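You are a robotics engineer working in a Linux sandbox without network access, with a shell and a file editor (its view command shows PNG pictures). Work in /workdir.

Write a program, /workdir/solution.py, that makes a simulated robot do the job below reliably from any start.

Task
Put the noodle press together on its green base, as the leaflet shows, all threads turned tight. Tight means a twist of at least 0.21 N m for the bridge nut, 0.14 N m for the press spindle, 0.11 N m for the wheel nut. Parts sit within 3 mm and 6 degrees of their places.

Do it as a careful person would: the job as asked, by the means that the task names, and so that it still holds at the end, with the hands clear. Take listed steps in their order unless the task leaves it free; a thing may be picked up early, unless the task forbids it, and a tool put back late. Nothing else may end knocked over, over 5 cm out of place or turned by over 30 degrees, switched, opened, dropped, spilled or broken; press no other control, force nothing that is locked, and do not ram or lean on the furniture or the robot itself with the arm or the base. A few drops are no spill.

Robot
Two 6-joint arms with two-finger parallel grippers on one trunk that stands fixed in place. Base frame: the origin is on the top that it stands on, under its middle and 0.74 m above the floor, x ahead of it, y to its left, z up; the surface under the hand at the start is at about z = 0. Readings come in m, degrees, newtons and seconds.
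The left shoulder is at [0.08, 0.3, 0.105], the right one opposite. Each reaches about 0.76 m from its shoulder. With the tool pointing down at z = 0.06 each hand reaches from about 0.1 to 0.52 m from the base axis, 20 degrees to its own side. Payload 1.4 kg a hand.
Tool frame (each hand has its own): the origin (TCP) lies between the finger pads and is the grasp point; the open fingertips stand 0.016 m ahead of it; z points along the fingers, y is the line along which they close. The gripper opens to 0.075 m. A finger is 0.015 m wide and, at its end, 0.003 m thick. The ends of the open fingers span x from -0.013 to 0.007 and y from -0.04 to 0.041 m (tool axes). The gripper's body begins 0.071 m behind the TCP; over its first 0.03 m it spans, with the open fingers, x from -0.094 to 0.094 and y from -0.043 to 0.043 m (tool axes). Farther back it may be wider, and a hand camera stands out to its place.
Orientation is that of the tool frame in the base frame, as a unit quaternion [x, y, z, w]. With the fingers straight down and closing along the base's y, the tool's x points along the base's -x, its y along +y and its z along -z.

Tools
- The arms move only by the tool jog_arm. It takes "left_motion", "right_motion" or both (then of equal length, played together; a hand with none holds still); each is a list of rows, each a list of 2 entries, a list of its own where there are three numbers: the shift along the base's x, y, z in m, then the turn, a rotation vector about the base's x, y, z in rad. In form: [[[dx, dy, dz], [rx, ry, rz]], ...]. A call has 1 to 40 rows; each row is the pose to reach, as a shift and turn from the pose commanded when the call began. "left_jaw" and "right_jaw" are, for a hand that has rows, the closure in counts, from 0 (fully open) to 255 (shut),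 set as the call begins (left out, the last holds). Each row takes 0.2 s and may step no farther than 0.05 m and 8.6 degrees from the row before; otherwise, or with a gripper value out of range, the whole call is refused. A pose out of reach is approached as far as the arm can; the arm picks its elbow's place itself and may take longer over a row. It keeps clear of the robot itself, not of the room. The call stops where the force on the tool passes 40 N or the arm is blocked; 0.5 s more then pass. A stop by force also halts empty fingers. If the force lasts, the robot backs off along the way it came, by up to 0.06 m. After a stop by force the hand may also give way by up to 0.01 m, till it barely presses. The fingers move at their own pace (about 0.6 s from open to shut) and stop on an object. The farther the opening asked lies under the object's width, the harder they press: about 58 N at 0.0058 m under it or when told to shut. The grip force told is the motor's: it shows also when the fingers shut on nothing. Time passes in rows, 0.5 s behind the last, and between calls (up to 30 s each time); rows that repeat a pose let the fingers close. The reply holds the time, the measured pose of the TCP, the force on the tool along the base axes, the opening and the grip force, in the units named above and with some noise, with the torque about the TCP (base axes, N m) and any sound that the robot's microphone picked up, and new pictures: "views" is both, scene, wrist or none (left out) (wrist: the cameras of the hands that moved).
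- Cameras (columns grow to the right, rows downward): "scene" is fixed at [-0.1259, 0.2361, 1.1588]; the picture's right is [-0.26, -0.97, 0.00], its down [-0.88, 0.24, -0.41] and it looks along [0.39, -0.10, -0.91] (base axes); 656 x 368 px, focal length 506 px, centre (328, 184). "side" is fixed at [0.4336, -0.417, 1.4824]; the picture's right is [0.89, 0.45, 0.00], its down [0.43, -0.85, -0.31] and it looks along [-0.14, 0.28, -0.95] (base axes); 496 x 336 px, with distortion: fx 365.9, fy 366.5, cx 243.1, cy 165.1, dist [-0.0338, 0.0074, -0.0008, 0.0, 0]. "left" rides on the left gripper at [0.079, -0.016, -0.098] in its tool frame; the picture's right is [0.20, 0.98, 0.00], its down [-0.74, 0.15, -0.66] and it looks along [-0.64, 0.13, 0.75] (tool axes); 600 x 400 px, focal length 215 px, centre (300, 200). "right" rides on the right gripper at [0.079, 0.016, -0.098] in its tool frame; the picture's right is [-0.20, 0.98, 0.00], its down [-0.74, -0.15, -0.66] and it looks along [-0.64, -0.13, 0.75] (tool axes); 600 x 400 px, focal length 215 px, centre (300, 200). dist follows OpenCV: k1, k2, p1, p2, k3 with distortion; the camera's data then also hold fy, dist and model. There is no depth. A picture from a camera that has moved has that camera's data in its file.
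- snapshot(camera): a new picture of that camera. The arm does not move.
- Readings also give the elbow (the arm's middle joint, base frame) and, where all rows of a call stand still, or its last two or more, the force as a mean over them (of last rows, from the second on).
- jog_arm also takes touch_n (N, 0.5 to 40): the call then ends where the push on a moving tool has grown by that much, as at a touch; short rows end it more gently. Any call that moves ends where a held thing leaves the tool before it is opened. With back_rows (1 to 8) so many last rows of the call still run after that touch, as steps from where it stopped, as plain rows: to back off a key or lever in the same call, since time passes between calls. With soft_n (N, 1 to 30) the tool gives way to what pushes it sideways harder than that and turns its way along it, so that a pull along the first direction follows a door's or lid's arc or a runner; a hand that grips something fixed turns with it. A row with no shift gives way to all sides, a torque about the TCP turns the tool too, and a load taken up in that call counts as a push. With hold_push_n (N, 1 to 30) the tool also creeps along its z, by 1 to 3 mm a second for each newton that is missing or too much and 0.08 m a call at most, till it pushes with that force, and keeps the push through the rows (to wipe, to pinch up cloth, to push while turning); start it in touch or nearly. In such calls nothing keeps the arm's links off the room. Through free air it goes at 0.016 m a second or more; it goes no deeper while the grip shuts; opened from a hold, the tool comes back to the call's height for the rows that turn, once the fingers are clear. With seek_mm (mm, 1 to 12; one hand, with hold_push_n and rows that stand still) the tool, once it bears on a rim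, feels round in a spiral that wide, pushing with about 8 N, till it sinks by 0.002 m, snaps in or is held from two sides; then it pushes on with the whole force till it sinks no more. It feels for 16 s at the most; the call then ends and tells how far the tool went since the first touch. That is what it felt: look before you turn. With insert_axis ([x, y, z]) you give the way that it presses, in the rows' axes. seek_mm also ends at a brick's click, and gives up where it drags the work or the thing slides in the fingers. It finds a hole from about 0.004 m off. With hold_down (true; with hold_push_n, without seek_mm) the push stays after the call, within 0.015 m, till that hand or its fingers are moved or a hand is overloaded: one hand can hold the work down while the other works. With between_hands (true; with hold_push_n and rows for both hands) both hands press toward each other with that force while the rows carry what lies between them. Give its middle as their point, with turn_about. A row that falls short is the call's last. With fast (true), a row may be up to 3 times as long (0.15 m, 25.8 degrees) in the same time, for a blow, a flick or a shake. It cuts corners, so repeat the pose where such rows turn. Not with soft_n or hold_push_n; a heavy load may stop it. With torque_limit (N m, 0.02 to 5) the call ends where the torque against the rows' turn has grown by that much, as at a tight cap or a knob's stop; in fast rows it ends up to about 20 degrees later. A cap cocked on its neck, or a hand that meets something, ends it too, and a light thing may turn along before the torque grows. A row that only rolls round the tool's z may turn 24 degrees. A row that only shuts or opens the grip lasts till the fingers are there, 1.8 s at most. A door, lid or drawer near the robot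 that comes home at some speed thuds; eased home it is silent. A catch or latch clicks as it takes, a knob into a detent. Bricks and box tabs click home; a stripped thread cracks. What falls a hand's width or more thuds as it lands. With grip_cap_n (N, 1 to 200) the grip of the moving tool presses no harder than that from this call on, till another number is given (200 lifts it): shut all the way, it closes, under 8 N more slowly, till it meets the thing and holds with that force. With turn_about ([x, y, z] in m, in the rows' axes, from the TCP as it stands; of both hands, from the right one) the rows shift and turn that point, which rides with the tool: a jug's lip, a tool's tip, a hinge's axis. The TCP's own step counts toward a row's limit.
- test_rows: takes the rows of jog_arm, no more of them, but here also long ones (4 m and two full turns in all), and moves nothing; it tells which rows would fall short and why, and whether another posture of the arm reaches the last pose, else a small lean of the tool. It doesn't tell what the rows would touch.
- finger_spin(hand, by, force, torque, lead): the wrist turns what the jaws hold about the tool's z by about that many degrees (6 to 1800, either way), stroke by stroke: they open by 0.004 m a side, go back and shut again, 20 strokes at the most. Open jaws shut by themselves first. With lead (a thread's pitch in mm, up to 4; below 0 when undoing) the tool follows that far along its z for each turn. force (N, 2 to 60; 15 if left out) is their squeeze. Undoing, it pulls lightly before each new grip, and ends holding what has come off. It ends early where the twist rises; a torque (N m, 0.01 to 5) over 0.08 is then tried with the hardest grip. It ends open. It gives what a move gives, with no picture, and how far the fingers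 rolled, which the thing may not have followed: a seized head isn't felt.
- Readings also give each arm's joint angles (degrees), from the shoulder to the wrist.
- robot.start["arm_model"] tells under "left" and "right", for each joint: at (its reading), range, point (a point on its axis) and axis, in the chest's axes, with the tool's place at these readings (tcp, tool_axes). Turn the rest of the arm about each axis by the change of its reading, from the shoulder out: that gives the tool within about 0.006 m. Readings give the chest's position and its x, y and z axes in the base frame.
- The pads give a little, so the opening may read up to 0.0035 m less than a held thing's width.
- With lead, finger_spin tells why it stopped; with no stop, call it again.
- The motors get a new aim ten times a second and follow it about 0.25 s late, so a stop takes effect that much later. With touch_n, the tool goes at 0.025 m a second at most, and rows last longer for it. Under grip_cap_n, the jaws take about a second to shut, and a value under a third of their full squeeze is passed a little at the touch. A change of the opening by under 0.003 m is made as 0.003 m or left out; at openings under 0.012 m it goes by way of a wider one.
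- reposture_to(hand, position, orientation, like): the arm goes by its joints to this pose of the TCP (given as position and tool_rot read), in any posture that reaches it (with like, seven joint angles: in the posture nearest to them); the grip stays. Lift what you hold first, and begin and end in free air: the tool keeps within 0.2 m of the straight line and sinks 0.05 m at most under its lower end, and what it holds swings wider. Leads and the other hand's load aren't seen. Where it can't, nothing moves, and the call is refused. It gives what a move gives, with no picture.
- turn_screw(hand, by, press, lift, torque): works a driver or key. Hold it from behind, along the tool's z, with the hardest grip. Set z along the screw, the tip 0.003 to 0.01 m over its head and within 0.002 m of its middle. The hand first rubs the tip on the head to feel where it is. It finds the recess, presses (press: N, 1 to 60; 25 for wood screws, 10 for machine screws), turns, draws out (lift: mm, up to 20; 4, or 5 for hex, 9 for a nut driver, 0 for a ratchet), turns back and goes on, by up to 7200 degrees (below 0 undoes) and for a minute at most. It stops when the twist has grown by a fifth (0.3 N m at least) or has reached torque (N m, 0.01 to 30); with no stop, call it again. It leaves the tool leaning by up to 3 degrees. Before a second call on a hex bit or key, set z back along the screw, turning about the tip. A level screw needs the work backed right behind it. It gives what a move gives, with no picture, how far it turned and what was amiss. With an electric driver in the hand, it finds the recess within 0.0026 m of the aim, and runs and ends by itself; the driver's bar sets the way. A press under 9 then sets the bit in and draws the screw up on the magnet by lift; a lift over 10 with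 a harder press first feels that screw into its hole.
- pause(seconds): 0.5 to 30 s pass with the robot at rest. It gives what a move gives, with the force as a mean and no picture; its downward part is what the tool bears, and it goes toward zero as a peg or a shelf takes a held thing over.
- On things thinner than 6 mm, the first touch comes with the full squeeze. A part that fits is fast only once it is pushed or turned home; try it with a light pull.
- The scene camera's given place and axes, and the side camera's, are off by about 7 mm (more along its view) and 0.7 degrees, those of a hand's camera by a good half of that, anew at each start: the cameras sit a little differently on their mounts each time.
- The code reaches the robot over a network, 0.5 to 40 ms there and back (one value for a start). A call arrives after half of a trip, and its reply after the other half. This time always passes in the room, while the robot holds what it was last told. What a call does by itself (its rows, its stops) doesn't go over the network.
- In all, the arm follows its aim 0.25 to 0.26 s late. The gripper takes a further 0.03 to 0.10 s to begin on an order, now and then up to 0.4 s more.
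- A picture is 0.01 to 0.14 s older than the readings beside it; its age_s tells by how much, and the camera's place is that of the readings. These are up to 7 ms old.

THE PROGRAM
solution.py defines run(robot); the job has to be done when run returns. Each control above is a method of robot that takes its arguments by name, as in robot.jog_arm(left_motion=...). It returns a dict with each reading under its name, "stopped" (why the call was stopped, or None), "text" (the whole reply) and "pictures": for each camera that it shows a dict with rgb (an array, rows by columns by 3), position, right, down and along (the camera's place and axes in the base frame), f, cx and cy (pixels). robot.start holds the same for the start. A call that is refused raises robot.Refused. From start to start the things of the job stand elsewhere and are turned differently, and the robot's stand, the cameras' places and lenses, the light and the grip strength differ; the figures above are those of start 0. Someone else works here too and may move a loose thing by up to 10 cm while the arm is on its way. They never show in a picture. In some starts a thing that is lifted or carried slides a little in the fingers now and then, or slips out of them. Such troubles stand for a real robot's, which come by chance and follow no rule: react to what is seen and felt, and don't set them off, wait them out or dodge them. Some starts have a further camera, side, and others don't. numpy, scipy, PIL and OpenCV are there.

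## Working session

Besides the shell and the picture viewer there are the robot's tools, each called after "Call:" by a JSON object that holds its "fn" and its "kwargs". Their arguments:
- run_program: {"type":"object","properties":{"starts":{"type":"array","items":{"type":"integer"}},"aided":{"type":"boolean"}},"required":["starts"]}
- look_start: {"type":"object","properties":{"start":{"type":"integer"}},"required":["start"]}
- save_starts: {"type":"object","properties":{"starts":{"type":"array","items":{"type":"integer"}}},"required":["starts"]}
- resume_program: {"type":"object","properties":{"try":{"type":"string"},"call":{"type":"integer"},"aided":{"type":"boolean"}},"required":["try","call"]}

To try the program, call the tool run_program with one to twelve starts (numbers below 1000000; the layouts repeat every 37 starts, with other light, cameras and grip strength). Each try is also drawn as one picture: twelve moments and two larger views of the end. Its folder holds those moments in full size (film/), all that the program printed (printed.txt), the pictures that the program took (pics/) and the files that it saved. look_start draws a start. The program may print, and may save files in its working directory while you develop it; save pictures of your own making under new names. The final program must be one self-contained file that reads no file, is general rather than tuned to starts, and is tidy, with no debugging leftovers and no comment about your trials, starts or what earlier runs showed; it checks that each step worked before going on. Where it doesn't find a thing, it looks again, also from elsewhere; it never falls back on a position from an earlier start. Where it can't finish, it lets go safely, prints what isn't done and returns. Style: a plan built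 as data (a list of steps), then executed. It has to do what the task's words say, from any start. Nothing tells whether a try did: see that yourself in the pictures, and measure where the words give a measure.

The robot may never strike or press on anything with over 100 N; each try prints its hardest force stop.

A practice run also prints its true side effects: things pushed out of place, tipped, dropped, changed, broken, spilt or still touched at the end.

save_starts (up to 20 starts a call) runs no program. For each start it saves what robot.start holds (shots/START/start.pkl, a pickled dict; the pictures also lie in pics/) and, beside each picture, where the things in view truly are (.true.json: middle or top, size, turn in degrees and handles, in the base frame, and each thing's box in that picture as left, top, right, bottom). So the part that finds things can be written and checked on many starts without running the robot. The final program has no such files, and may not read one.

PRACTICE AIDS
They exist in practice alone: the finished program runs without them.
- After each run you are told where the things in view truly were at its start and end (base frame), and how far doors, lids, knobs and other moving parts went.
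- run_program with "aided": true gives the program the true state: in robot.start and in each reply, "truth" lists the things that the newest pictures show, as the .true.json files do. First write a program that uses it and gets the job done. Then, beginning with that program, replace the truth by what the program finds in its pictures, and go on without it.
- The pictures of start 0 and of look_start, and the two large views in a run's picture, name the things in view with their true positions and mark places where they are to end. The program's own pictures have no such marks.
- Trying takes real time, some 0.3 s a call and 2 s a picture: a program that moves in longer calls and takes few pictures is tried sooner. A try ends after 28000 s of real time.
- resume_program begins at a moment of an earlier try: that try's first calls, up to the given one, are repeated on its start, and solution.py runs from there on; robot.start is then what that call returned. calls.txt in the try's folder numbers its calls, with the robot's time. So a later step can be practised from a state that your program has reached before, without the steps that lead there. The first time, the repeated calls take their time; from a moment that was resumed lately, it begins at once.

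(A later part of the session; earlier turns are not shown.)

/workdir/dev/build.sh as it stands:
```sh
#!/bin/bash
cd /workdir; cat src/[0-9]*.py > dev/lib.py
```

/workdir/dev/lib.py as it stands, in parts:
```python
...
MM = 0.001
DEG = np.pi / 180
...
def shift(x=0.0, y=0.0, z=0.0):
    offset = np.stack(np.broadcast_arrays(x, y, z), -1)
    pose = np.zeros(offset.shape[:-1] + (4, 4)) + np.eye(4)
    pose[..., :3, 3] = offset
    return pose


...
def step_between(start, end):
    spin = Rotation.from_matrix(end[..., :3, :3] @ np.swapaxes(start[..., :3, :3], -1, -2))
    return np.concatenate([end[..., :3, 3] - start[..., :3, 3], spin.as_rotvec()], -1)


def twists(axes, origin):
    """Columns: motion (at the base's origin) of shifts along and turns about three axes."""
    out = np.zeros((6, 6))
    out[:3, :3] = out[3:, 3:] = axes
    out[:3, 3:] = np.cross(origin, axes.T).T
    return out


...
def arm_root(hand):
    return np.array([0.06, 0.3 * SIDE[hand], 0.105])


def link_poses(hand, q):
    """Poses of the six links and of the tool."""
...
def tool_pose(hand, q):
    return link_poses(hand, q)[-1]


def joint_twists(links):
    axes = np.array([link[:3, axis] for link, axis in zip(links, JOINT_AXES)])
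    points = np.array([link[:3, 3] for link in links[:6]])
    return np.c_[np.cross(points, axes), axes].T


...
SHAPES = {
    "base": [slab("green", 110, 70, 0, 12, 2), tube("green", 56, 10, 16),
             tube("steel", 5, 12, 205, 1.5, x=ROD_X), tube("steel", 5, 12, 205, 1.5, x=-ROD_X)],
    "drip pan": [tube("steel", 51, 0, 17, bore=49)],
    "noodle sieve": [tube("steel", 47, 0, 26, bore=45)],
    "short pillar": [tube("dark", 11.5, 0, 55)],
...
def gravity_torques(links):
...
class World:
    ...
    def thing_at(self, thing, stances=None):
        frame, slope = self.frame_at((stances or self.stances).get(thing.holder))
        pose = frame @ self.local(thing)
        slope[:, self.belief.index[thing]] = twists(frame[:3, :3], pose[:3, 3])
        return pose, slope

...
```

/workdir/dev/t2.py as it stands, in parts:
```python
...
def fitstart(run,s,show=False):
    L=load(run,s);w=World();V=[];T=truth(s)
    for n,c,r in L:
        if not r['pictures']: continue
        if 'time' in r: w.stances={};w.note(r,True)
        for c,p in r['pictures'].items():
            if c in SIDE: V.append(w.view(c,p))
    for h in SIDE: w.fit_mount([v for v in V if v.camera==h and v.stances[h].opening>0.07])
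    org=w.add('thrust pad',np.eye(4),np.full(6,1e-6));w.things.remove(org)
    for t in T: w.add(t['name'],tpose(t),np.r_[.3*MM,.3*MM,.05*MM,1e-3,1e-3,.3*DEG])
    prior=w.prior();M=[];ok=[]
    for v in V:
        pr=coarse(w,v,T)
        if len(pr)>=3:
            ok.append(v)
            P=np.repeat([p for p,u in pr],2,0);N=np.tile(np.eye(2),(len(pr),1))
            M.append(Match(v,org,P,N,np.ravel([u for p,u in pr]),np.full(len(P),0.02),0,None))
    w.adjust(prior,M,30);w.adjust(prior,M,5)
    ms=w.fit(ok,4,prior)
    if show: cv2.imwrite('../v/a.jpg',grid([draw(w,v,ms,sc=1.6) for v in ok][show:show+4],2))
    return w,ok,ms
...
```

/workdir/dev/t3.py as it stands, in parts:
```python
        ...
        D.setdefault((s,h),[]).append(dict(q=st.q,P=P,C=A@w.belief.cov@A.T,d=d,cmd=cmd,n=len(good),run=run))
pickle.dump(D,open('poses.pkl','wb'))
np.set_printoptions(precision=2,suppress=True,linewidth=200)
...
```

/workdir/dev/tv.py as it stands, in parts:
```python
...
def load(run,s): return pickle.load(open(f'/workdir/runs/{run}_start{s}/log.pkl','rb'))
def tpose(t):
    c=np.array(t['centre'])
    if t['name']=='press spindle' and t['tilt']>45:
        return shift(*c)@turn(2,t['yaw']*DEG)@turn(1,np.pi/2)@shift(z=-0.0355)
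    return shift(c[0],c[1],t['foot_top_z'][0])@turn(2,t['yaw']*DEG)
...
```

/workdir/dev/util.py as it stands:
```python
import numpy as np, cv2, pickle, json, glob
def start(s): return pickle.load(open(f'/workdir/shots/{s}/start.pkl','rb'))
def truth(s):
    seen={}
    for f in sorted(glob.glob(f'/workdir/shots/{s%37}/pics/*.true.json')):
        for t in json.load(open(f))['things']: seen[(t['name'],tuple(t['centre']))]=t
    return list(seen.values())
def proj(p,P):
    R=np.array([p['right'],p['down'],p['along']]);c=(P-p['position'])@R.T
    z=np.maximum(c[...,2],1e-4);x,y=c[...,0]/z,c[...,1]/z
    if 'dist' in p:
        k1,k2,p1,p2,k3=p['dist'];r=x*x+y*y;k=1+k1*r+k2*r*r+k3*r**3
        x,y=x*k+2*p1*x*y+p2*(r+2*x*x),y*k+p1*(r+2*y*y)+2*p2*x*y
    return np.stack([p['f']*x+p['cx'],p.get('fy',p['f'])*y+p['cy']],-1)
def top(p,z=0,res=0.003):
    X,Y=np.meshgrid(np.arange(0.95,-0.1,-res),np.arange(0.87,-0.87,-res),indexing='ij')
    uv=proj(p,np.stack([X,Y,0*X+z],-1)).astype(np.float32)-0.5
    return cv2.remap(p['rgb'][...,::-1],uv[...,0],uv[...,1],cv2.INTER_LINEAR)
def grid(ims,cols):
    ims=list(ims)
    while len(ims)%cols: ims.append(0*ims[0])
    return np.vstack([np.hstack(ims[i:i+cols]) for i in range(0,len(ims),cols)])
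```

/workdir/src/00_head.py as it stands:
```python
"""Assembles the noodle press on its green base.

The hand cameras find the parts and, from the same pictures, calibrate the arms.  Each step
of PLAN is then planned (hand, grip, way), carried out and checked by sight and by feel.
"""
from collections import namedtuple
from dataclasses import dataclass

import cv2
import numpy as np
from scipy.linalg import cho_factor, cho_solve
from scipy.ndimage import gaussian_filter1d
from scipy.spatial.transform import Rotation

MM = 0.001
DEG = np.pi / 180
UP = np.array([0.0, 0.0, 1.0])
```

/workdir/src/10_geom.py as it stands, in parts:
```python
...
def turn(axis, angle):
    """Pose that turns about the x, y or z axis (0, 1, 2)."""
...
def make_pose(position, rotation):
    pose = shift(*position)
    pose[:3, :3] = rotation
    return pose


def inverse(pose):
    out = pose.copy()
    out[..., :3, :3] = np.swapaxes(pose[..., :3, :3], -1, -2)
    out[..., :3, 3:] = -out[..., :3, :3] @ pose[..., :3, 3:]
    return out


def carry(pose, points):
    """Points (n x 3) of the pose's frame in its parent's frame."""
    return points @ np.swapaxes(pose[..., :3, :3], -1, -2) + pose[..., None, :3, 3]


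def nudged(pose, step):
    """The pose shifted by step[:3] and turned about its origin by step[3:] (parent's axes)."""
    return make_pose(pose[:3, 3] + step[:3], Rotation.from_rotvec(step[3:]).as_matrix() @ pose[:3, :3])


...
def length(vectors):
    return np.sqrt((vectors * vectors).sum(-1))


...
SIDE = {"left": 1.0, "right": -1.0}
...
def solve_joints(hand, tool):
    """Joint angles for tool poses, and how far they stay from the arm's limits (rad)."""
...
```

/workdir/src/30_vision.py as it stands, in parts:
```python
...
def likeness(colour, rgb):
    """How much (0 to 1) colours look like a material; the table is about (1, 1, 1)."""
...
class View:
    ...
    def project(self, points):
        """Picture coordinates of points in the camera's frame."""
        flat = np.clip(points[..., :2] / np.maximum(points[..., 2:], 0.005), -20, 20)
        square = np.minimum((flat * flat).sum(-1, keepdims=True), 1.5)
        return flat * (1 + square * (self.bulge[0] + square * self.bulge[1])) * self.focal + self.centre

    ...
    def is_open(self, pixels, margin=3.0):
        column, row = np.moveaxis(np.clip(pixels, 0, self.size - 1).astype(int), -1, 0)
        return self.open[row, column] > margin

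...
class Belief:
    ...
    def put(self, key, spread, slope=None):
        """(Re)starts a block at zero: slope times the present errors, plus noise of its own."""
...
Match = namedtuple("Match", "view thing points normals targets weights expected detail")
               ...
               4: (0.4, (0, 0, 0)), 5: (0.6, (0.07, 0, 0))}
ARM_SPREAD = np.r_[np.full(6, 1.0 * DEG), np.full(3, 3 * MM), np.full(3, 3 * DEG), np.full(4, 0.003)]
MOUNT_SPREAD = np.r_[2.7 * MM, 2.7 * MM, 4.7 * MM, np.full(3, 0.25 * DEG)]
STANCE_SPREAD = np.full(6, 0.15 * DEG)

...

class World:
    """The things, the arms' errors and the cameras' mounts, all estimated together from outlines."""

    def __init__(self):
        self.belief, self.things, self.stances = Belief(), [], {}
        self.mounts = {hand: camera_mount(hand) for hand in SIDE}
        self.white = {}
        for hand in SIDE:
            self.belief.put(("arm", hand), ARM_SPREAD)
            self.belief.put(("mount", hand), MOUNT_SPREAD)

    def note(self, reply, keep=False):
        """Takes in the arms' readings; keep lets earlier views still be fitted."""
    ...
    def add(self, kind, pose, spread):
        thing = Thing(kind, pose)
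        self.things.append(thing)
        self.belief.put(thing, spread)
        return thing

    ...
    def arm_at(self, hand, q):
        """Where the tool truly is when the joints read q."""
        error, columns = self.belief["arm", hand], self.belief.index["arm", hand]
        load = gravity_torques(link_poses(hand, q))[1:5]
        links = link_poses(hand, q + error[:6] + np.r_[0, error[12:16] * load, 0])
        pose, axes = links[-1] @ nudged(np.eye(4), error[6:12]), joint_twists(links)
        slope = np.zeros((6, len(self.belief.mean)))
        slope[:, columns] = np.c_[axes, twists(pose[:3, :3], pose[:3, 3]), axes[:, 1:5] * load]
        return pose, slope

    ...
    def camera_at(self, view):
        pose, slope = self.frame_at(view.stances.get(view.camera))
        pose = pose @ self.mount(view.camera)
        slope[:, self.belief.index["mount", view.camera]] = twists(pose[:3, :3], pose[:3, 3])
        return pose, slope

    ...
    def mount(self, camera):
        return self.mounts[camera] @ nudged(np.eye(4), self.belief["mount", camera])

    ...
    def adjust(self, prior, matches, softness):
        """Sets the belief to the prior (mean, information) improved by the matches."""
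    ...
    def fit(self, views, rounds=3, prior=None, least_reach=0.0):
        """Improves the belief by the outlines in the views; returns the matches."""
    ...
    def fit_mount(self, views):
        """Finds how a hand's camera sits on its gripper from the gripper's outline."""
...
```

```bash
cd /workdir/dev; cat > t4.py <<'EOF'
from tv import *
from scipy.optimize import minimize, least_squares
from scipy.linalg import block_diag
D=pickle.load(open(sys.argv[1] if len(sys.argv)>1 else 'poses.pkl','rb'))
np.set_printoptions(precision=2,suppress=True,linewidth=200)
U=np.repeat([MM,DEG],3)
data=[]
for (s,h),E in D.items():
    if len(E)<3: continue
    W=[np.linalg.cholesky(np.linalg.inv(e['C']+np.diag((U*np.repeat([1,.2],3))**2))).T for e in E]
    f=lambda x:np.r_[np.concatenate([w@step_between(tool_pose(h,e['q']+x),e['P']) for e,w in zip(E,W)]),x/0.05]
    x=least_squares(f,np.zeros(6)).x
    r=np.array([step_between(tool_pose(h,e['q']+x),e['P']) for e in E])
    print(s,h,len(E),x/DEG,np.sqrt((r**2).mean(0))/U)
    F={};Js=[]
    for e in E:
        Lk=link_poses(h,e['q']+x);P=Lk[-1];Ti=np.linalg.inv(twists(np.eye(3),P[:3,3]));J=Ti@joint_twists(Lk);g=gravity_torques(Lk);Js.append(J)
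        a=lambda k,m:F.setdefault(k,[]).append(m.reshape(6,-1))
        for j in range(6): a(f'off{j}',J[:,j]*DEG)
        a('gain',J*e['q']*0.01);a('back',J*e['d']*DEG);a('sin',np.c_[J*np.sin(e['q']),J*np.cos(e['q'])]*DEG)
        a('sin2',np.c_[J*np.sin(2*e['q']),J*np.cos(2*e['q'])]*DEG)
        for j in range(1,5): a(f'grav{j}',J[:,j]*g[j]*DEG)
        a('gravall',J[:,:3]@g[:3]*DEG);a('gsign',J[:,1:5]@np.tanh(g[1:5]/0.1)*DEG)
        T=Ti@twists(P[:3,:3],(P@shift(z=-0.1))[:3,3]);a('toolt',T[:,:3]*MM);a('toolr',T[:,3:]*DEG)
        T=Ti@twists(np.eye(3),arm_root(h));a('baset',T[:,:3]*MM);a('baser',T[:,3:5]*DEG)
        TT=[Ti@twists(l[:3,:3],l[:3,3]) for l in Lk[:5]];a('linkt',np.hstack([T[:,:3] for T in TT])*MM);a('linkr',np.hstack([T[:,3:] for T in TT])*DEG)
    y=np.concatenate([ri+J@x for ri,J in zip(r,Js)])
    F={k:np.vstack(v) for k,v in F.items()};K={k:v@v.T for k,v in F.items()}
    for j in range(6): K[f'noise{j}']=block_diag(*[np.outer(J[:,j],J[:,j])*DEG**2 for J in Js])
    K['meas']=block_diag(*[e['C'] for e in E])
    data.append((y,K,F,(s,h)))
names=list(data[0][1])
def nll(l):
    v=0;g=np.zeros(len(l))
    for y,K,F,_ in data:
        S=sum(np.exp(2*li)*K[n] for li,n in zip(l,names));Si=np.linalg.inv(S);a=Si@y
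        v+=0.5*y@a+0.5*np.linalg.slogdet(S)[1];M=Si-np.outer(a,a)
        g+=[np.exp(2*li)*(M*K[n]).sum() for li,n in zip(l,names)]
    return v,g
o=minimize(nll,np.full(len(names),-1.),jac=True,method='L-BFGS-B',bounds=[(-8,3)]*len(names))
print(o.fun)
for i,(n,l) in enumerate(zip(names,o.x)):
    z=o.x.copy();z[i]=-9;print(n,round(np.exp(l),3),round(nll(z)[0]-o.fun,1),end=' | ')
print()
for y,K,F,k in data:
    a=np.linalg.solve(sum(np.exp(2*li)*K[n] for li,n in zip(o.x,names)),y)
    print(k,{n:(np.exp(2*o.x[names.index(n)])*F[n].T@a).round(2).tolist() for n in ['gravall','grav1','grav2','grav3','grav4','gsign','toolt']})
EOF
python t4.py
```

```text
0 left 5 [ 2.29 -2.17  1.87 -3.04 -0.2  -5.41] [11.26  8.06  3.2   0.99  1.21  0.72]
0 right 10 [-0.24 -1.86  1.69 -2.77  0.14  0.28] [8.16 5.05 3.72 0.21 0.66 0.16]
2 left 5 [-0.96  2.97 -0.24  2.88 -0.32 -5.08] [ 9.98 10.68  2.64  0.55  0.4   0.1 ]
2 right 3 [ 1.74 -0.24  1.04 -0.11 -2.82 -0.04] [1.99 1.83 1.75 0.32 0.23 0.17]
3 right 4 [-0.03  2.04 -1.12  2.39  0.49  5.9 ] [5.12 5.74 1.56 0.33 0.46 0.08]
3 left 3 [0.2  0.23 0.33 0.37 0.03 1.93] [1.94 1.22 1.97 0.61 0.56 0.22]
4 right 4 [ 0.33  0.23  0.48  0.21  0.31 -0.57] [2.23 2.11 1.38 0.26 0.31 0.1 ]
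5 right 5 [ 0.53  0.8   0.43  1.69  1.03 -1.7 ] [4.58 4.14 1.68 0.56 0.31 0.17]
6 right 5 [-0.88 -0.78 -0.14 -1.19  0.09  0.88] [7.57 4.44 2.46 0.44 1.22 0.59]
6 left 3 [ 0.05  0.23  0.26  0.53 -1.66  1.47] [1.47 2.38 2.57 0.23 0.37 0.11]
7 left 4 [-0.75  0.71 -0.03  0.8   0.77  2.01] [2.34 2.52 0.78 0.56 0.48 0.15]
7 right 3 [ 0.75  0.39  0.45  0.63  0.32 -0.01] [2.54 2.05 1.11 0.49 0.37 0.12]
8 right 4 [ 1.66  0.44  0.37  0.67 -3.59  1.06] [1.36 1.7  1.53 0.56 0.5  0.06]
8 left 3 [ 2.26  0.15 -0.14  0.08 -3.28  5.93] [4.45 4.28 2.01 0.48 0.59 0.36]
9 right 4 [-0.6  -0.03  0.15 -0.01  0.42  1.43] [2.03 1.28 1.38 0.35 0.43 0.26]
9 left 3 [-0.16 -0.27  0.9  -0.49  1.24 -0.68] [2.55 2.79 1.16 0.6  0.6  0.24]
10 right 6 [ 0.43 -0.06  0.17 -0.09 -0.92 -0.03] [1.49 1.06 1.02 0.41 0.4  0.15]
10 left 3 [-0.18  1.45 -0.67  1.82 -0.38 -2.26] [3.45 4.29 1.88 0.34 0.46 0.11]
11 right 4 [ 0.83  1.75 -0.82  1.85 -0.89  1.94] [2.88 2.6  2.56 0.64 0.64 0.09]
-2448.799602073211
off0 0.465 41.1 | off1 0.618 79.4 | off2 0.005 -0.0 | off3 2.675 2103.3 | off4 1.458 420.5 | off5 2.871 1264.9 | gain 0.049 0.3 | back 0.022 0.3 | sin 0.001 -0.0 | sin2 0.0 -0.0 | grav1 0.019 3.0 | grav2 0.0 -0.0 | grav3 0.21 4.1 | grav4 0.0 -0.0 | gravall 0.002 -0.0 | gsign 0.0 -0.0 | toolt 0.59 14.5 | toolr 0.154 16.1 | baset 6.623 4633.5 | baser 0.682 486.6 | linkt 0.022 0.0 | linkr 0.05 0.5 | noise0 0.053 3.5 | noise1 0.0 -0.0 | noise2 0.0 -0.0 | noise3 0.0 -0.0 | noise4 0.0 -0.0 | noise5 0.0 -0.0 | meas 1.536 1567171.6 | 
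(0, 'left') {'gravall': [0.0], 'grav1': [-0.0], 'grav2': [0.0], 'grav3': [-0.11], 'grav4': [-0.0], 'gsign': [0.0], 'toolt': [0.15, -0.89, 0.05]}
(0, 'right') {'gravall': [0.0], 'grav1': [0.02], 'grav2': [-0.0], 'grav3': [0.32], 'grav4': [0.0], 'gsign': [0.0], 'toolt': [0.5, 1.14, -0.46]}
(2, 'left') {'gravall': [0.0], 'grav1': [0.01], 'grav2': [0.0], 'grav3': [0.0], 'grav4': [0.0], 'gsign': [0.0], 'toolt': [-0.43, -0.1, 0.23]}
(2, 'right') {'gravall': [0.0], 'grav1': [0.01], 'grav2': [-0.0], 'grav3': [-0.01], 'grav4': [0.0], 'gsign': [0.0], 'toolt': [0.16, -0.16, 0.2]}
(3, 'right') {'gravall': [0.0], 'grav1': [0.01], 'grav2': [-0.0], 'grav3': [0.08], 'grav4': [-0.0], 'gsign': [-0.0], 'toolt': [0.04, -0.12, 0.09]}
(3, 'left') {'gravall': [0.0], 'grav1': [0.01], 'grav2': [0.0], 'grav3': [0.04], 'grav4': [-0.0], 'gsign': [0.0], 'toolt': [-0.01, -0.15, -0.0]}
(4, 'right') {'gravall': [0.0], 'grav1': [0.0], 'grav2': [0.0], 'grav3': [-0.02], 'grav4': [-0.0], 'gsign': [-0.0], 'toolt': [-0.17, -0.09, 0.17]}
(5, 'right') {'gravall': [0.0], 'grav1': [0.01], 'grav2': [0.0], 'grav3': [0.12], 'grav4': [0.0], 'gsign': [0.0], 'toolt': [0.28, 0.78, 0.33]}
(6, 'right') {'gravall': [0.0], 'grav1': [0.01], 'grav2': [-0.0], 'grav3': [-0.01], 'grav4': [-0.0], 'gsign': [-0.0], 'toolt': [-0.25, 0.44, -0.11]}
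(6, 'left') {'gravall': [0.0], 'grav1': [0.0], 'grav2': [0.0], 'grav3': [-0.08], 'grav4': [-0.0], 'gsign': [0.0], 'toolt': [-0.1, -0.1, -0.08]}
(7, 'left') {'gravall': [0.0], 'grav1': [0.01], 'grav2': [0.0], 'grav3': [0.02], 'grav4': [-0.0], 'gsign': [0.0], 'toolt': [-0.31, -0.09, -0.17]}
(7, 'right') {'gravall': [0.0], 'grav1': [0.0], 'grav2': [0.0], 'grav3': [-0.01], 'grav4': [-0.0], 'gsign': [0.0], 'toolt': [-0.19, 0.06, -0.06]}
(8, 'right') {'gravall': [-0.0], 'grav1': [-0.0], 'grav2': [0.0], 'grav3': [0.05], 'grav4': [-0.0], 'gsign': [-0.0], 'toolt': [0.3, 0.01, 0.32]}
(8, 'left') {'gravall': [0.0], 'grav1': [0.0], 'grav2': [0.0], 'grav3': [0.04], 'grav4': [-0.0], 'gsign': [0.0], 'toolt': [0.11, 0.1, 0.37]}
(9, 'right') {'gravall': [0.0], 'grav1': [0.0], 'grav2': [0.0], 'grav3': [0.04], 'grav4': [-0.0], 'gsign': [-0.0], 'toolt': [-0.24, 0.11, 0.05]}
(9, 'left') {'gravall': [0.0], 'grav1': [0.0], 'grav2': [0.0], 'grav3': [-0.05], 'grav4': [0.0], 'gsign': [0.0], 'toolt': [0.17, -0.21, 0.09]}
(10, 'right') {'gravall': [0.0], 'grav1': [0.02], 'grav2': [-0.0], 'grav3': [0.06], 'grav4': [-0.0], 'gsign': [0.0], 'toolt': [-0.09, 0.17, 0.19]}
(10, 'left') {'gravall': [0.0], 'grav1': [0.0], 'grav2': [0.0], 'grav3': [-0.02], 'grav4': [-0.0], 'gsign': [0.0], 'toolt': [-0.12, -0.01, -0.09]}
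(11, 'right') {'gravall': [0.0], 'grav1': [0.0], 'grav2': [0.0], 'grav3': [-0.08], 'grav4': [-0.0], 'gsign': [0.0], 'toolt': [-0.0, 0.32, 0.06]}
```

```bash
cd /workdir/dev; cat >> t4.py <<'EOF'
print()
X=[]
for y,K,F,k in data:
    a=np.linalg.solve(sum(np.exp(2*li)*K[n] for li,n in zip(o.x,names)),y)
    x=np.concatenate([(np.exp(2*o.x[names.index(n)])*F[n].T@a) for n in [f'off{j}' for j in range(6)]+['baset','baser','toolr']]);X.append(x)
    print('X',k,x)
EOF
python t4.py | grep ^X
```

```text
X (0, 'left') [ -0.04   0.82   0.    -4.52   1.24  -7.24 -20.44   1.21  -0.99  -0.26  -1.39  -0.19   0.04   0.03]
X (0, 'right') [ -0.11   0.03  -0.    -3.32  -0.05   0.43 -13.45  -0.89  -0.73   0.04  -0.5    0.12  -0.11  -0.06]
X (2, 'left') [-0.34  0.11  0.    6.04 -0.16 -4.22 23.81  4.99 -7.7  -0.67 -0.56 -0.2  -0.03 -0.01]
X (2, 'right') [ 0.81 -0.16 -0.    1.97 -2.85 -1.53  6.7   2.12 -3.78  0.37 -0.42 -0.05 -0.02  0.  ]
X (3, 'right') [-0.24  0.48 -0.    3.26  0.36  5.48 12.56 -3.81 -2.52  0.27 -0.66  0.09  0.07  0.02]
X (3, 'left') [-0.33  0.77  0.    0.29  1.01  1.62  0.3  -1.51 -1.71 -0.29 -1.24 -0.04 -0.01  0.01]
X (4, 'right') [ 0.03  0.14  0.    1.34  0.23 -0.85  6.58 -0.18 -3.6  -0.13 -0.57  0.15  0.02  0.  ]
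X (5, 'right') [-0.17  0.42  0.    3.27  0.67 -2.52 12.65  1.25 -4.67  0.04 -0.98  0.11 -0.23 -0.05]
X (6, 'right') [  0.29   0.57  -0.    -2.78  -0.43   1.7  -11.37  -2.27   0.57   0.11  -0.87   0.18  -0.1   -0.02]
X (6, 'left') [ 0.17  0.37  0.    1.56 -1.3   1.76  6.02  1.22 -2.35  0.32 -0.8  -0.05 -0.    0.01]
X (7, 'left') [ 0.05  0.68  0.    1.82  0.81  2.88  8.05 -3.53 -1.61  0.08 -0.88 -0.18 -0.01  0.01]
X (7, 'right') [ 0.1   0.45  0.    2.36  0.09 -1.1   8.75  0.6  -2.91 -0.13 -0.81  0.06 -0.01 -0.01]
X (8, 'right') [ 1.1   0.54  0.    1.94 -3.91  0.17  7.13  2.53 -3.49  0.42 -1.04  0.06  0.   -0.  ]
X (8, 'left') [ 0.54  0.89  0.   -1.84 -2.15  3.92 -7.98  0.73 -0.3   0.05 -1.03  0.17  0.04  0.01]
X (9, 'right') [ 0.01  0.38  0.   -0.28 -0.1   1.94 -1.46 -1.17 -1.71  0.08 -0.81  0.09 -0.   -0.  ]
X (9, 'left') [-0.54  0.64  0.   -0.43  1.86 -1.14 -1.63 -2.05 -3.18  0.02 -0.98 -0.13 -0.08  0.01]
X (10, 'right') [ 0.48  0.39 -0.    0.12 -1.09 -0.15  0.32  0.35 -2.2   0.18 -0.9   0.09 -0.14 -0.01]
X (10, 'left') [-0.13  0.54  0.    2.59 -0.05 -1.93  9.21  3.4  -2.46 -0.2  -0.82 -0.01 -0.01 -0.  ]
X (11, 'right') [ 0.64  1.29  0.    2.63 -1.09  1.72 10.1  -1.85 -2.24 -0.24 -1.34  0.06 -0.03 -0.01]
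```

```bash
cd /workdir; python - <<'EOF'
import re
p='src/30_vision.py';s=open(p).read()
s=s.replace('''ARM_SPREAD = np.r_[np.full(6, 1.0 * DEG), np.full(3, 3 * MM), np.full(3, 3 * DEG), np.full(4, 0.003)]
''','''# An arm's errors: joint offsets, skew of the tool, skew of the whole arm, sag per N m.
ARM_SPREAD = np.r_[np.array([0.4, 0.7, 0.3, 3.2, 1.9, 3.4]) * DEG, spread_of(0.6, 0.15), spread_of(3, 0.7),
                   np.array([0.03, 0.03, 0.2, 0.2]) * DEG]
''')
s=s.replace("STANCE_SPREAD = np.full(6, 0.15 * DEG)","STANCE_SPREAD = np.full(6, 0.05 * DEG)")
s=s.replace('''            self.belief.put(("arm", hand), ARM_SPREAD)
''','''            self.belief.put(("arm", hand), arm_doubt(hand))
''')
s=s.replace('''class World:''','''def working_pose(hand):
    return shift(0.4, 0.3 * SIDE[hand], 0.1) @ turn(1, np.pi)


def arm_doubt(hand):
    """Covariance of an arm's errors; they nearly cancel in the tool's position at its working pose."""
    pose = working_pose(hand)
    mix = np.eye(len(ARM_SPREAD))
    moves = np.linalg.solve(twists(np.eye(3), pose[:3, 3]), joint_twists(link_poses(hand, solve_joints(hand, pose)[0])))
    mix[12:15, :6] = -moves[:3]
    return mix * ARM_SPREAD**2 @ mix.T


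def skewed_links(hand, q, error):
    """True poses of the links and the tool, given the joints' readings and the arm's errors."""
    load = gravity_torques(link_poses(hand, q))[1:5]
    pivot = shift(*working_pose(hand)[:3, 3])
    skew = nudged(pivot, error[..., 12:18]) @ inverse(pivot)
    links = [skew @ link for link in link_poses(hand, q + error[..., :6] + (error[..., 18:] * load) @ np.eye(6)[1:5])]
    return links[:6] + [links[6] @ nudged(np.eye(4), error[..., 6:12])], load


class World:''')
a=s.index("        load = gravity_torques(link_poses(hand, q))[1:5]\n        links = link_poses(hand, q + error[:6]");b=s.index("        return pose, slope",a)
s=s[:a]+'''        links, load = skewed_links(hand, q, error)
        pose, axes = links[-1], joint_twists(links)
        slope = np.zeros((6, len(self.belief.mean)))
        slope[:, columns] = np.c_[axes, twists(pose[:3, :3], pose[:3, 3]),
                                  twists(np.eye(3), working_pose(hand)[:3, 3] + error[12:15]), axes[:, 1:5] * load]
'''+s[b:]
open(p,'w').write(s)
p='src/10_geom.py';s=open(p).read()
s=s.replace('''    pose = shift(*position)
    pose[:3, :3] = rotation''','''    pose = shift(*np.moveaxis(np.asarray(position), -1, 0))
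    pose[..., :3, :3] = rotation''')
s=s.replace('''    return make_pose(pose[:3, 3] + step[:3], Rotation.from_rotvec(step[3:]).as_matrix() @ pose[:3, :3])
''','''    return make_pose(pose[:3, 3] + step[..., :3], Rotation.from_rotvec(step[..., 3:]).as_matrix() @ pose[:3, :3])


def spread_of(millimetres, degrees):
    return np.r_[np.broadcast_to(millimetres, 3) * MM, np.broadcast_to(degrees, 3) * DEG]
''')
open(p,'w').write(s)
EOF
cat > src/40_find.py <<'EOF'


# ---------------------------------------------------------------- finding things

Sighting = namedtuple("Sighting", "view kind pixel point pose overlap")
STOCK = {"base": 1, "barrel yoke": 1, "press bridge": 1, "hand wheel": 1, "dough barrel": 1, "noodle die": 1,
         "wooden plunger": 1, "wooden block": 1, "tall pillar": 2, "short pillar": 2, "wheel nut": 1,
         "bridge nut": 2, "thrust pad": 1, "drip pan": 1, "noodle sieve": 1, "press spindle": 1}


def colour_of(kind):
    return SHAPES[kind][0].colour


@lru_cache(None)
def corners_of(kind):
    """Points that span the pieces which have the thing's main colour."""
    corners = []
    for piece in SHAPES[kind]:
        angles = np.arange(16) * np.pi / 8
        rim = (np.array([(1, 1), (1, -1), (-1, 1), (-1, -1)]) * piece.half if piece.half
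               else piece.radius * np.c_[np.cos(angles), np.sin(angles)])
        if piece.colour == colour_of(kind):
            corners += [np.c_[rim, np.full(len(rim), height)] for height in (piece.low, piece.high)]
    return np.vstack(corners)


def blobs(view, colour):
    """Convex outlines of the patches of a colour that the view shows whole."""
    mask = ((likeness(colour, cv2.GaussianBlur(view.rgb, (0, 0), 0.7)) > 0.5) & (view.open > 1.5)).astype(np.uint8)
    mask = cv2.morphologyEx(mask, cv2.MORPH_CLOSE, np.ones((3, 3), np.uint8))
    outlines = []
    for contour in cv2.findContours(mask, cv2.RETR_EXTERNAL, cv2.CHAIN_APPROX_NONE)[0]:
        if cv2.contourArea(contour) > 12 and view.is_open(contour[:, 0], 2.9).mean() > 0.85:
            outlines.append(cv2.convexHull(np.float32(contour + [[0.5, 0.1], [0.1, 0.5], [0.9, 0.5], [0.5, 0.9]]).reshape(-1, 2)))
    return outlines


def centroid(outline):
    moments = cv2.moments(outline)
    return np.array([moments["m10"], moments["m01"]]) / max(moments["m00"], 1e-9)


def on_plane(camera, rays, height):
    """Where rays (camera's frame) meet a level plane."""
    rays = rays @ np.swapaxes(camera[..., :3, :3], -1, -2)
    eye = camera[..., None, :3, 3]
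    return eye + rays * ((height - eye[..., 2]) / np.minimum(rays[..., 2], -1e-3))[..., None]


def sightings(world, view, kinds, least_overlap):
    """Every way to explain one of the view's patches as a thing resting on the table."""
    camera, found = world.camera_at(view)[0], []
    for colour in {colour_of(kind) for kind in kinds} - {"steel"}:
        for outline, kind in product(blobs(view, colour), [kind for kind in kinds if colour_of(kind) == colour]):
            corners, pixel, yaw = corners_of(kind), centroid(outline), 0.0
            height = corners[:, 2].max() / 2
            spot = on_plane(camera, view.rays(pixel[None]), height)[0]
            if length(spot[:2] - [0.35, 0]) > 0.9 or length(spot - camera[:3, 3]) > 3 * camera[2, 3]:
                continue
            if SHAPES[kind][0].half:
                _, sides, angle = cv2.minAreaRect(np.float32(on_plane(camera, view.rays(outline[:, 0]), height)[:, :2]))
                yaw = (angle + 90 * (sides[0] < sides[1])) * DEG
            pose = shift(*spot[:2]) @ turn(2, yaw)
            for _ in range(2):
                drawn = cv2.convexHull(np.float32(view.project(carry(inverse(camera) @ pose, corners))))
                pose[:3, 3] += spot - on_plane(camera, view.rays(centroid(drawn)[None]), height)[0]
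            shared = cv2.intersectConvexConvex(outline, drawn)[0]
            overlap = shared / (cv2.contourArea(outline) + cv2.contourArea(drawn) - shared)
            if overlap > least_overlap:
                found.append(Sighting(view, kind, pixel, carry(inverse(pose), spot[None])[0], pose, overlap))
    return found


def guess_wrist(world, hand, own, others):
    """Sets an arm's errors to the wrist offsets under which the sightings agree best."""
    offsets = np.mgrid[-10:10.1:1.0, -7:7.1:1.0, -10.5:10.6:1.5].reshape(3, -1).T * DEG
    doubt = arm_doubt(hand)
    errors = offsets @ np.linalg.solve(doubt[3:6, 3:6], doubt[3:6])
    cameras = {view: skewed_links(hand, view.stances[hand].q, errors)[0][-1] @ world.mount(hand)
               for view in {sighting.view for sighting in own}}
    spots = [on_plane(cameras[s.view], s.view.rays(s.pixel[None]), s.point[2])[:, 0] for s in own]
    spots += [carry(s.pose, s.point[None]) for s in others]
    score = -0.1 * ((offsets / ARM_SPREAD[3:6]) ** 2).sum(1)
    for (i, first), (j, second) in product(enumerate(own), enumerate(own + others)):
        if i < j and first.kind == second.kind and first.view is not second.view:
            score += first.overlap * second.overlap / (1 + (length(spots[i] - spots[j]) / 0.015) ** 2)
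    world.belief.mean[world.belief.index["arm", hand]] = errors[score.argmax()]


def agreeing_groups(found, radius):
    """Groups of sightings of one thing, the best first; a patch counts only once."""
    groups = []
    while found:
        spots, kinds = np.array([s.pose[:2, 3] for s in found]), np.array([s.kind for s in found])
        closeness = np.maximum(1 - (length(spots[:, None] - spots) / radius) ** 2, 0) * (kinds[:, None] == kinds)
        best = closeness[np.argmax(closeness @ np.array([s.overlap for s in found]) ** 4)]
        groups.append([s for s, close in zip(found, best) if close > 0])
        used = {(s.view, tuple(s.pixel)) for s in groups[-1]}
        found = [s for s in found if (s.view, tuple(s.pixel)) not in used]
    return groups


def resting_spread(kind, millimetres, degrees):
    return spread_of([millimetres, millimetres, 0.05], [0.03, 0.03, degrees if SHAPES[kind][0].half else 0.03])


def map_table(world, views):
    """Calibrates the arms and finds the coloured things, all from a round of views."""
    for hand in SIDE:
        world.fit_mount([view for view in views if view.camera == hand])
    start = world.belief.mean.copy()
    found = {view: sightings(world, view, STOCK, 0.55) for view in views}
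    trusted = set(world.mounts) - set(SIDE)
    for hand in 2 * sorted(SIDE, key=lambda hand: -sum(len(found[view]) for view in views if view.camera == hand)):
        guess_wrist(world, hand, [s for view in views if view.camera == hand for s in found[view]],
                    [s for view in views if view.camera in trusted - {hand} for s in found[view]])
        found.update({view: sightings(world, view, STOCK, 0.62) for view in views if view.camera == hand})
        trusted.add(hand)
    matches = []
    for group in agreeing_groups([s for view in views for s in found[view]], 0.03):
        kind = group[0].kind
        if len(group) >= 3 and sum(thing.kind == kind for thing in world.things) < STOCK[kind]:
            thing = world.add(kind, max(group, key=lambda s: s.overlap).pose, resting_spread(kind, 30, 4))
            matches += [Match(s.view, thing, np.tile(s.point, (2, 1)), np.eye(2), s.pixel, np.full(2, 0.04), 2, None)
                        for s in group]
    prior = world.prior()
    prior[0][:len(start)] = start
    world.adjust(prior, matches, 5.0)
    return world.fit(views, 3, prior), prior
EOF
sed -i 's/^from dataclasses import dataclass/from dataclasses import dataclass\nfrom functools import lru_cache\nfrom itertools import product/' src/00_head.py
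cd dev; cat > t5.py <<'EOF'
from tv import *
def views_of(L,w):
    V=[]
    for n,c,r in L:
        if not r['pictures']: continue
        if 'time' in r: w.note(r,True)
        for c,p in r['pictures'].items(): V.append(w.view(c,p))
    return V
def compare(w,s):
    T=truth(s);A=[];B=[];N=[];miss=[]
    for t in T:
        c=tpose(t)[:2,3];c2=[w.pose(x)[:2,3] for x in w.things if x.kind==t['name']]
        d=[length(c-x) for x in c2]
        if d and min(d)<0.03: A.append(c2[np.argmin(d)]);B.append(c);N.append(t['name'])
        else: miss.append(t['name'])
    A=np.array(A)@[1,1j];B=np.array(B)@[1,1j];a=A-A.mean();b=B-B.mean();r=(b*a.conj()).sum();e=abs(a*r/abs(r)-b)*1000
    return f'n={len(w.things)} miss={miss} lack={[k for k in STOCK if sum(t.kind==k for t in w.things)<STOCK[k] and k not in miss]} rms={np.sqrt((e**2).mean()):.1f} max={e.max():.1f} {N[e.argmax()]} scale={abs(r)/(abs(a)**2).sum():.4f}'
if __name__=='__main__':
  for s in map(int,sys.argv[2:]):
    w=World();V=views_of(load(sys.argv[1],s),w);t=time.time();ms,_=map_table(w,V)
    print(s,round(time.time()-t,1),compare(w,s),[(w.belief['arm',h][3:6]/DEG).round(1).tolist() for h in SIDE])
EOF
bash build.sh; OMP_NUM_THREADS=1 python t5.py 006 0 2 3 4 5 6 7 8 9 10 11
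```

```text
0 4.7 n=14 miss=['drip pan', 'noodle sieve', 'thrust pad', 'press bridge', 'bridge nut', 'press spindle'] lack=[] rms=2.7 max=4.7 hand wheel scale=1.0093 [[-4.3, 1.3, -7.0], [-3.0, -0.0, 0.3]]
2 4.4 n=15 miss=['drip pan', 'noodle sieve', 'noodle die', 'thrust pad', 'press spindle'] lack=[] rms=2.4 max=4.8 hand wheel scale=1.0073 [[6.6, -0.2, -4.4], [2.0, -2.9, -1.2]]
3 4.5 n=15 miss=['drip pan', 'noodle sieve', 'thrust pad', 'press bridge', 'press spindle'] lack=[] rms=1.6 max=3.7 hand wheel scale=1.0047 [[0.3, 0.8, 1.4], [3.6, 0.5, 5.4]]
4 4.4 n=14 miss=['drip pan', 'noodle sieve', 'thrust pad', 'press bridge', 'bridge nut', 'press spindle'] lack=[] rms=1.8 max=3.2 hand wheel scale=1.0064 [[-0.6, 0.8, 0.6], [1.2, 0.6, -1.1]]
5 4.5 n=15 miss=['drip pan', 'noodle sieve', 'thrust pad', 'press bridge', 'press spindle'] lack=[] rms=2.5 max=5.3 hand wheel scale=1.0077 [[1.7, -0.5, -0.8], [3.1, 0.6, -2.7]]
6 4.2 n=15 miss=['drip pan', 'noodle sieve', 'thrust pad', 'press bridge', 'press spindle'] lack=[] rms=2.0 max=3.7 hand wheel scale=1.0068 [[1.8, -1.6, 1.9], [-2.8, -0.4, 1.4]]
7 4.1 n=14 miss=['drip pan', 'noodle sieve', 'thrust pad', 'press bridge', 'bridge nut', 'press spindle'] lack=[] rms=1.8 max=4.0 hand wheel scale=1.0068 [[1.7, 0.7, 2.7], [2.6, 0.1, -1.7]]
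8 4.1 n=14 miss=['drip pan', 'noodle sieve', 'thrust pad', 'press bridge', 'bridge nut', 'press spindle'] lack=[] rms=2.8 max=6.3 hand wheel scale=1.0092 [[-2.3, -2.6, 3.4], [1.8, -3.8, 0.3]]
9 3.6 n=13 miss=['drip pan', 'noodle sieve', 'thrust pad', 'press bridge', 'bridge nut', 'bridge nut', 'press spindle'] lack=[] rms=1.9 max=3.1 dough barrel scale=1.0059 [[-0.6, 1.9, -1.0], [-0.2, 0.1, 1.9]]
10 3.5 n=14 miss=['drip pan', 'noodle sieve', 'thrust pad', 'press bridge', 'bridge nut', 'press spindle'] lack=[] rms=1.5 max=2.9 hand wheel scale=1.0042 [[2.4, -0.3, -1.9], [-0.1, -1.1, -0.2]]
11 3.9 n=15 miss=['drip pan', 'noodle sieve', 'thrust pad', 'press bridge', 'bridge nut', 'press spindle'] lack=[] rms=1.7 max=3.2 hand wheel scale=1.0052 [[0.8, 1.4, -2.3], [2.5, -1.1, 1.6]]
```

```bash
cd /workdir/dev; cat > t6.py <<'EOF'
from t2 import *
w,V,ms=fitstart('005',0)
L=load('005',0)
print(len(V))
ims=[]
for i,(n,c,r) in enumerate(L):
    for h,p in r['pictures'].items():
        if h in SIDE and i>0:
            im=p['rgb'][::-1,::-1,::-1][130:400,140:460].copy();cv2.putText(im,f'{i}{h[0]}',(3,12),0,0.45,(0,255,255));ims.append(im)
cv2.imwrite('../v/a.jpg',grid(ims,6),[1,90])
EOF
python t6.py
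```

```text
10
```

View /workdir/v/a.jpg

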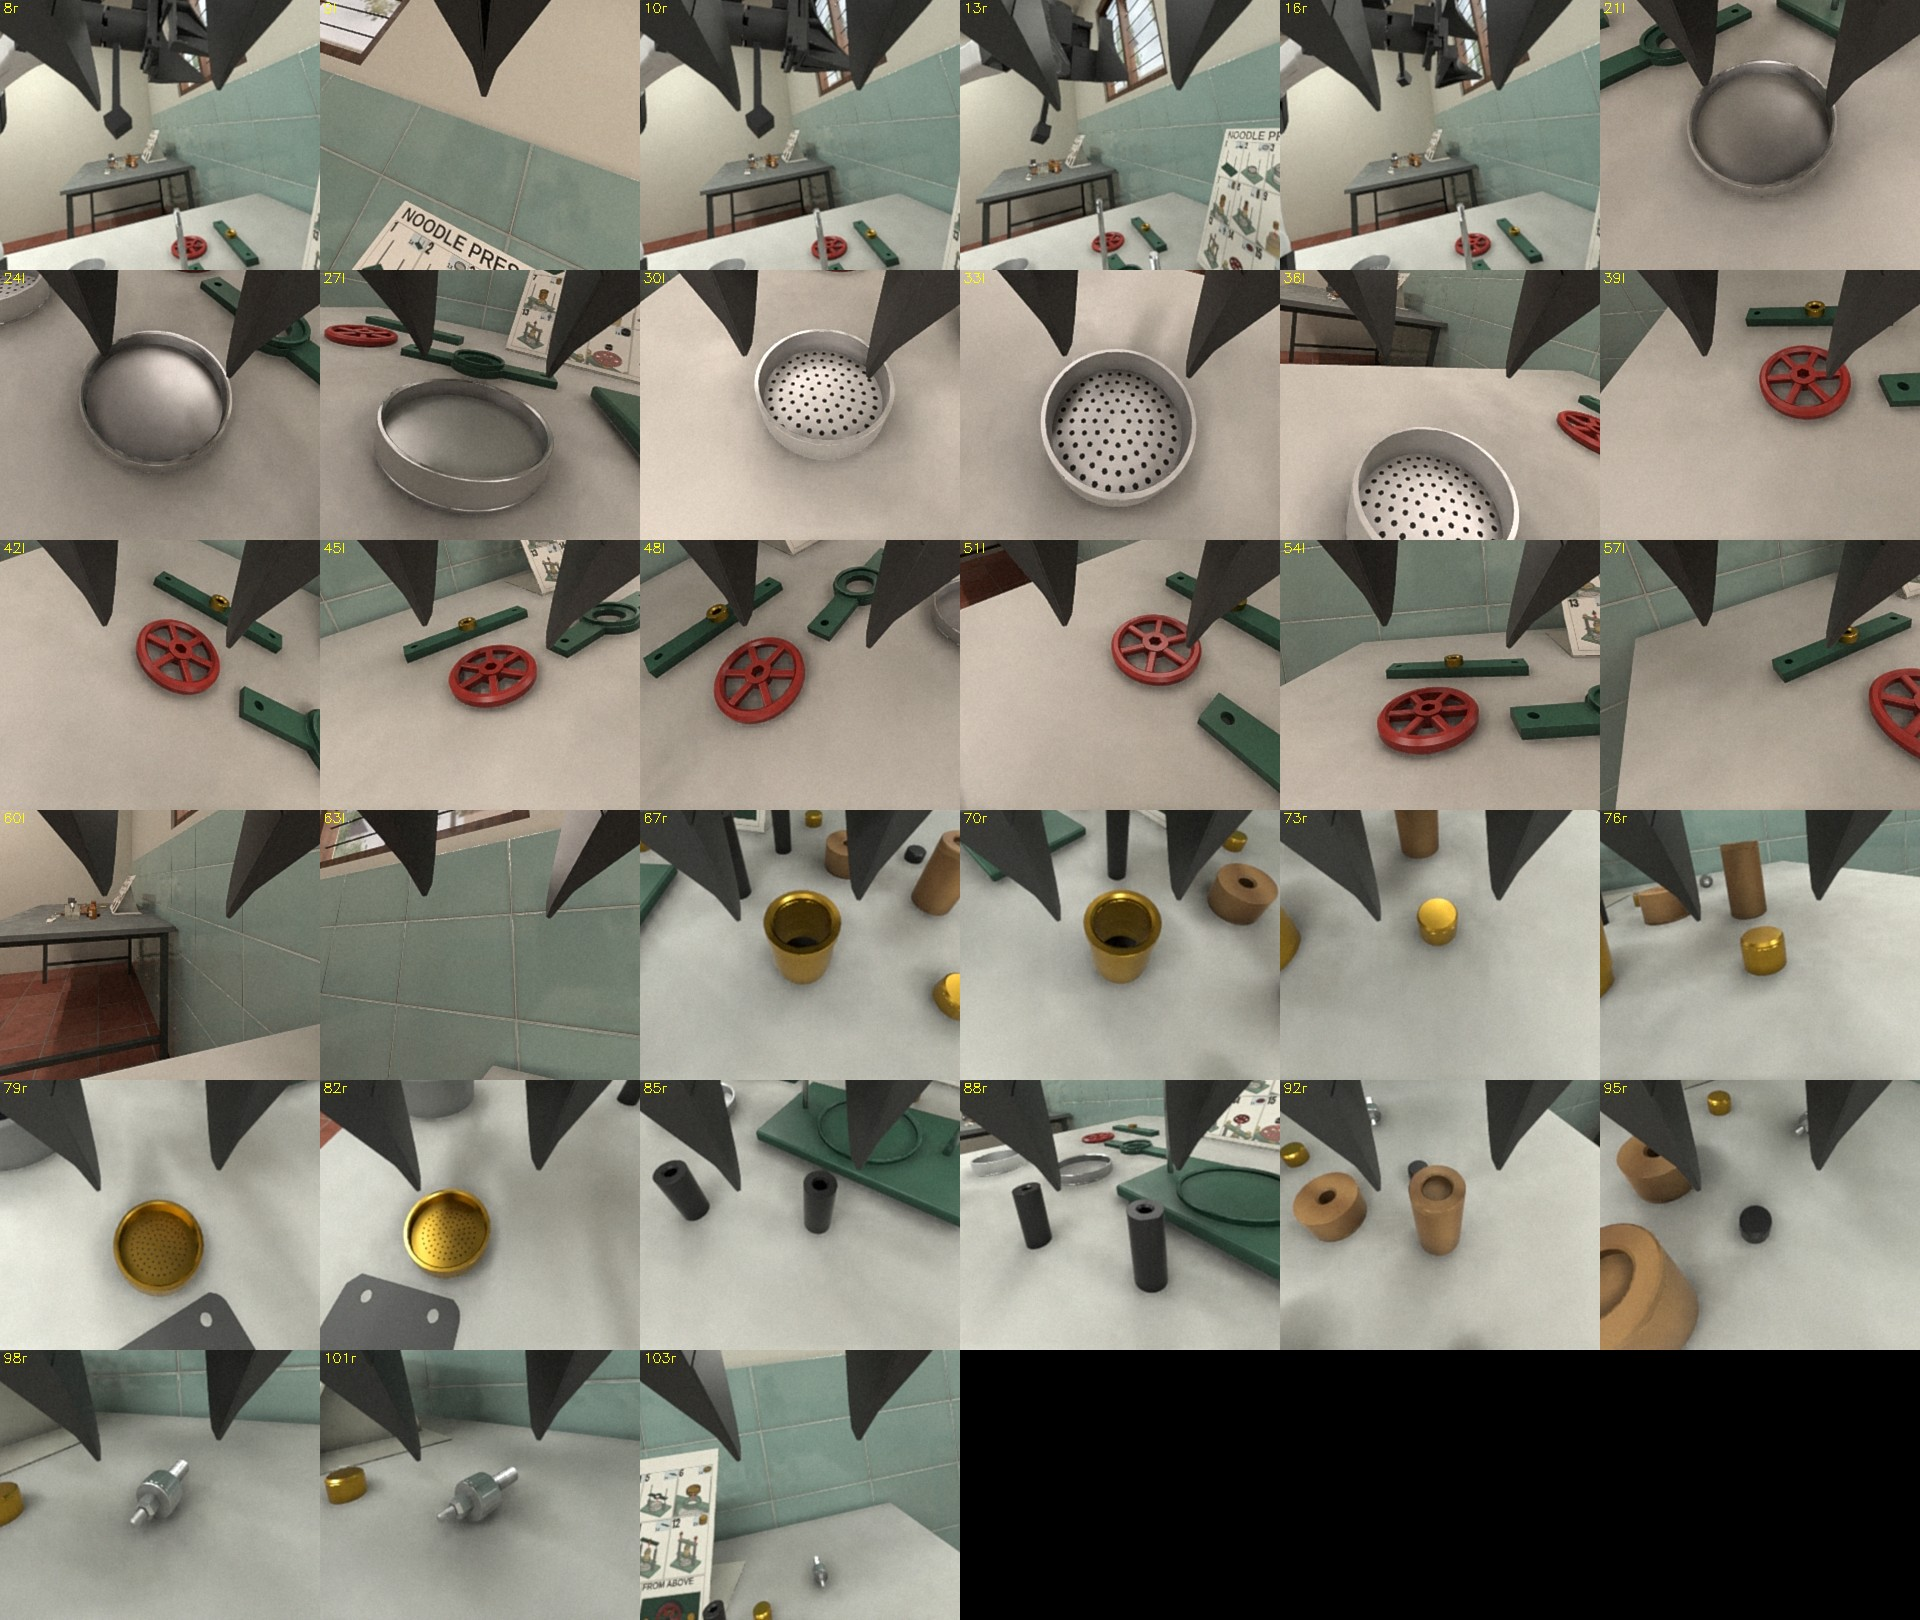

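```bash
cd /workdir/dev; cat > dims.py <<'EOF'
from t5 import *
def truthworld(s,runs):
    w=World();V=views_of(load(runs[0],s),w);ms,prior=map_table(w,V)
    A=[];B=[];T=truth(s)
    for t in T:
        c=tpose(t)[:2,3]
        for x in w.things:
            if x.kind==t['name'] and length(w.pose(x)[:2,3]-c)<0.03: A.append(w.pose(x)[:2,3]);B.append(c)
    A=np.array(A)@[1,1j];B=np.array(B)@[1,1j];r=((B-B.mean())*(A-A.mean()).conj()).sum();r/=abs(r);o=B.mean()-r*A.mean()
    G=inverse(shift(o.real,o.imag)@turn(2,np.angle(r)))
    w2=World();V2=views_of(load(runs[0],s),w2)
    for h in SIDE: w2.fit_mount([v for v in V2 if v.camera==h])
    for t in T: w2.add(t['name'],G@tpose(t),np.r_[.3*MM,.3*MM,.05*MM,1e-3,1e-3,.3*DEG])
    for x in w.things:
        if x.kind in ('base','wheel nut','wooden block') and not any(t['name']==x.kind for t in T): w2.add(x.kind,w.pose(x),resting_spread(x.kind,10,2))
    for run in runs[1:]: V2+=[v for v in views_of(load(run,s),w2) if v.camera in SIDE]
    pr=w2.prior()
    for k in w.belief.index:
        if isinstance(k,tuple) and (k[0]=='arm' or k[1] not in SIDE): w2.belief.mean[w2.belief.index[k]]=w.belief[k]
    w2.belief.cov*=1e-4
    V2=[v for v in V2 if v.camera in SIDE]
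    ms=w2.fit(V2,3,pr,least_reach=4)
    return w2,V2,ms,pr
def crops(w,ms,kind,n=4,size=300,pts=None):
    out=[]
    c=[m for m in ms if m.thing.kind==kind]
    def px(m): return m.view.project(carry(inverse(w.camera_at(m.view)[0])@w.thing_at(m.thing,m.view.stances)[0],corners_of(kind) if pts is None else pts))
    c=[m for m in c if m.view.is_open(px(m)).mean()>0.9]
    c.sort(key=lambda m:-np.ptp(px(m),axis=0).max())
    for m in c[:n]:
        p=px(m);mid=(p.min(0)+p.max(0))/2;sc=size/(np.ptp(p,axis=0).max()*1.2)
        A=np.array([[-sc,0,size/2+sc*(mid[0]-.5)],[0,-sc,size/2+sc*(mid[1]-.5)]])
        im=cv2.warpAffine(m.view.raw[...,::-1],A,(size,size),flags=cv2.INTER_CUBIC)
        im=(255*(im/255)**0.8).astype(np.uint8)
        q=m.view.project(carry(inverse(w.camera_at(m.view)[0])@w.thing_at(m.thing,m.view.stances)[0],m.points))
        for u in (q-.5)@A[:,:2].T+A[:,2]: cv2.circle(im,tuple(np.rint(u*8).astype(int).tolist()),7,(255,0,255),-1,cv2.LINE_AA,3)
        out.append(im)
    return out
if __name__=='__main__':
    w,V,ms,pr=truthworld(0,['006','005'])
    ims=[]
    for k,n in [('base',3),('barrel yoke',3),('press bridge',2),('dough barrel',2),('noodle die',2),('drip pan',2),('noodle sieve',2),('press spindle',3),('wooden plunger',2),('hand wheel',1),('wooden block',1),('thrust pad',1)]: ims+=crops(w,ms,k,n)
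    cv2.imwrite('../v/a.jpg',grid(ims,6),[1,90])
EOF
export OMP_NUM_THREADS=1; python dims.py
```

```text
(no output)
```

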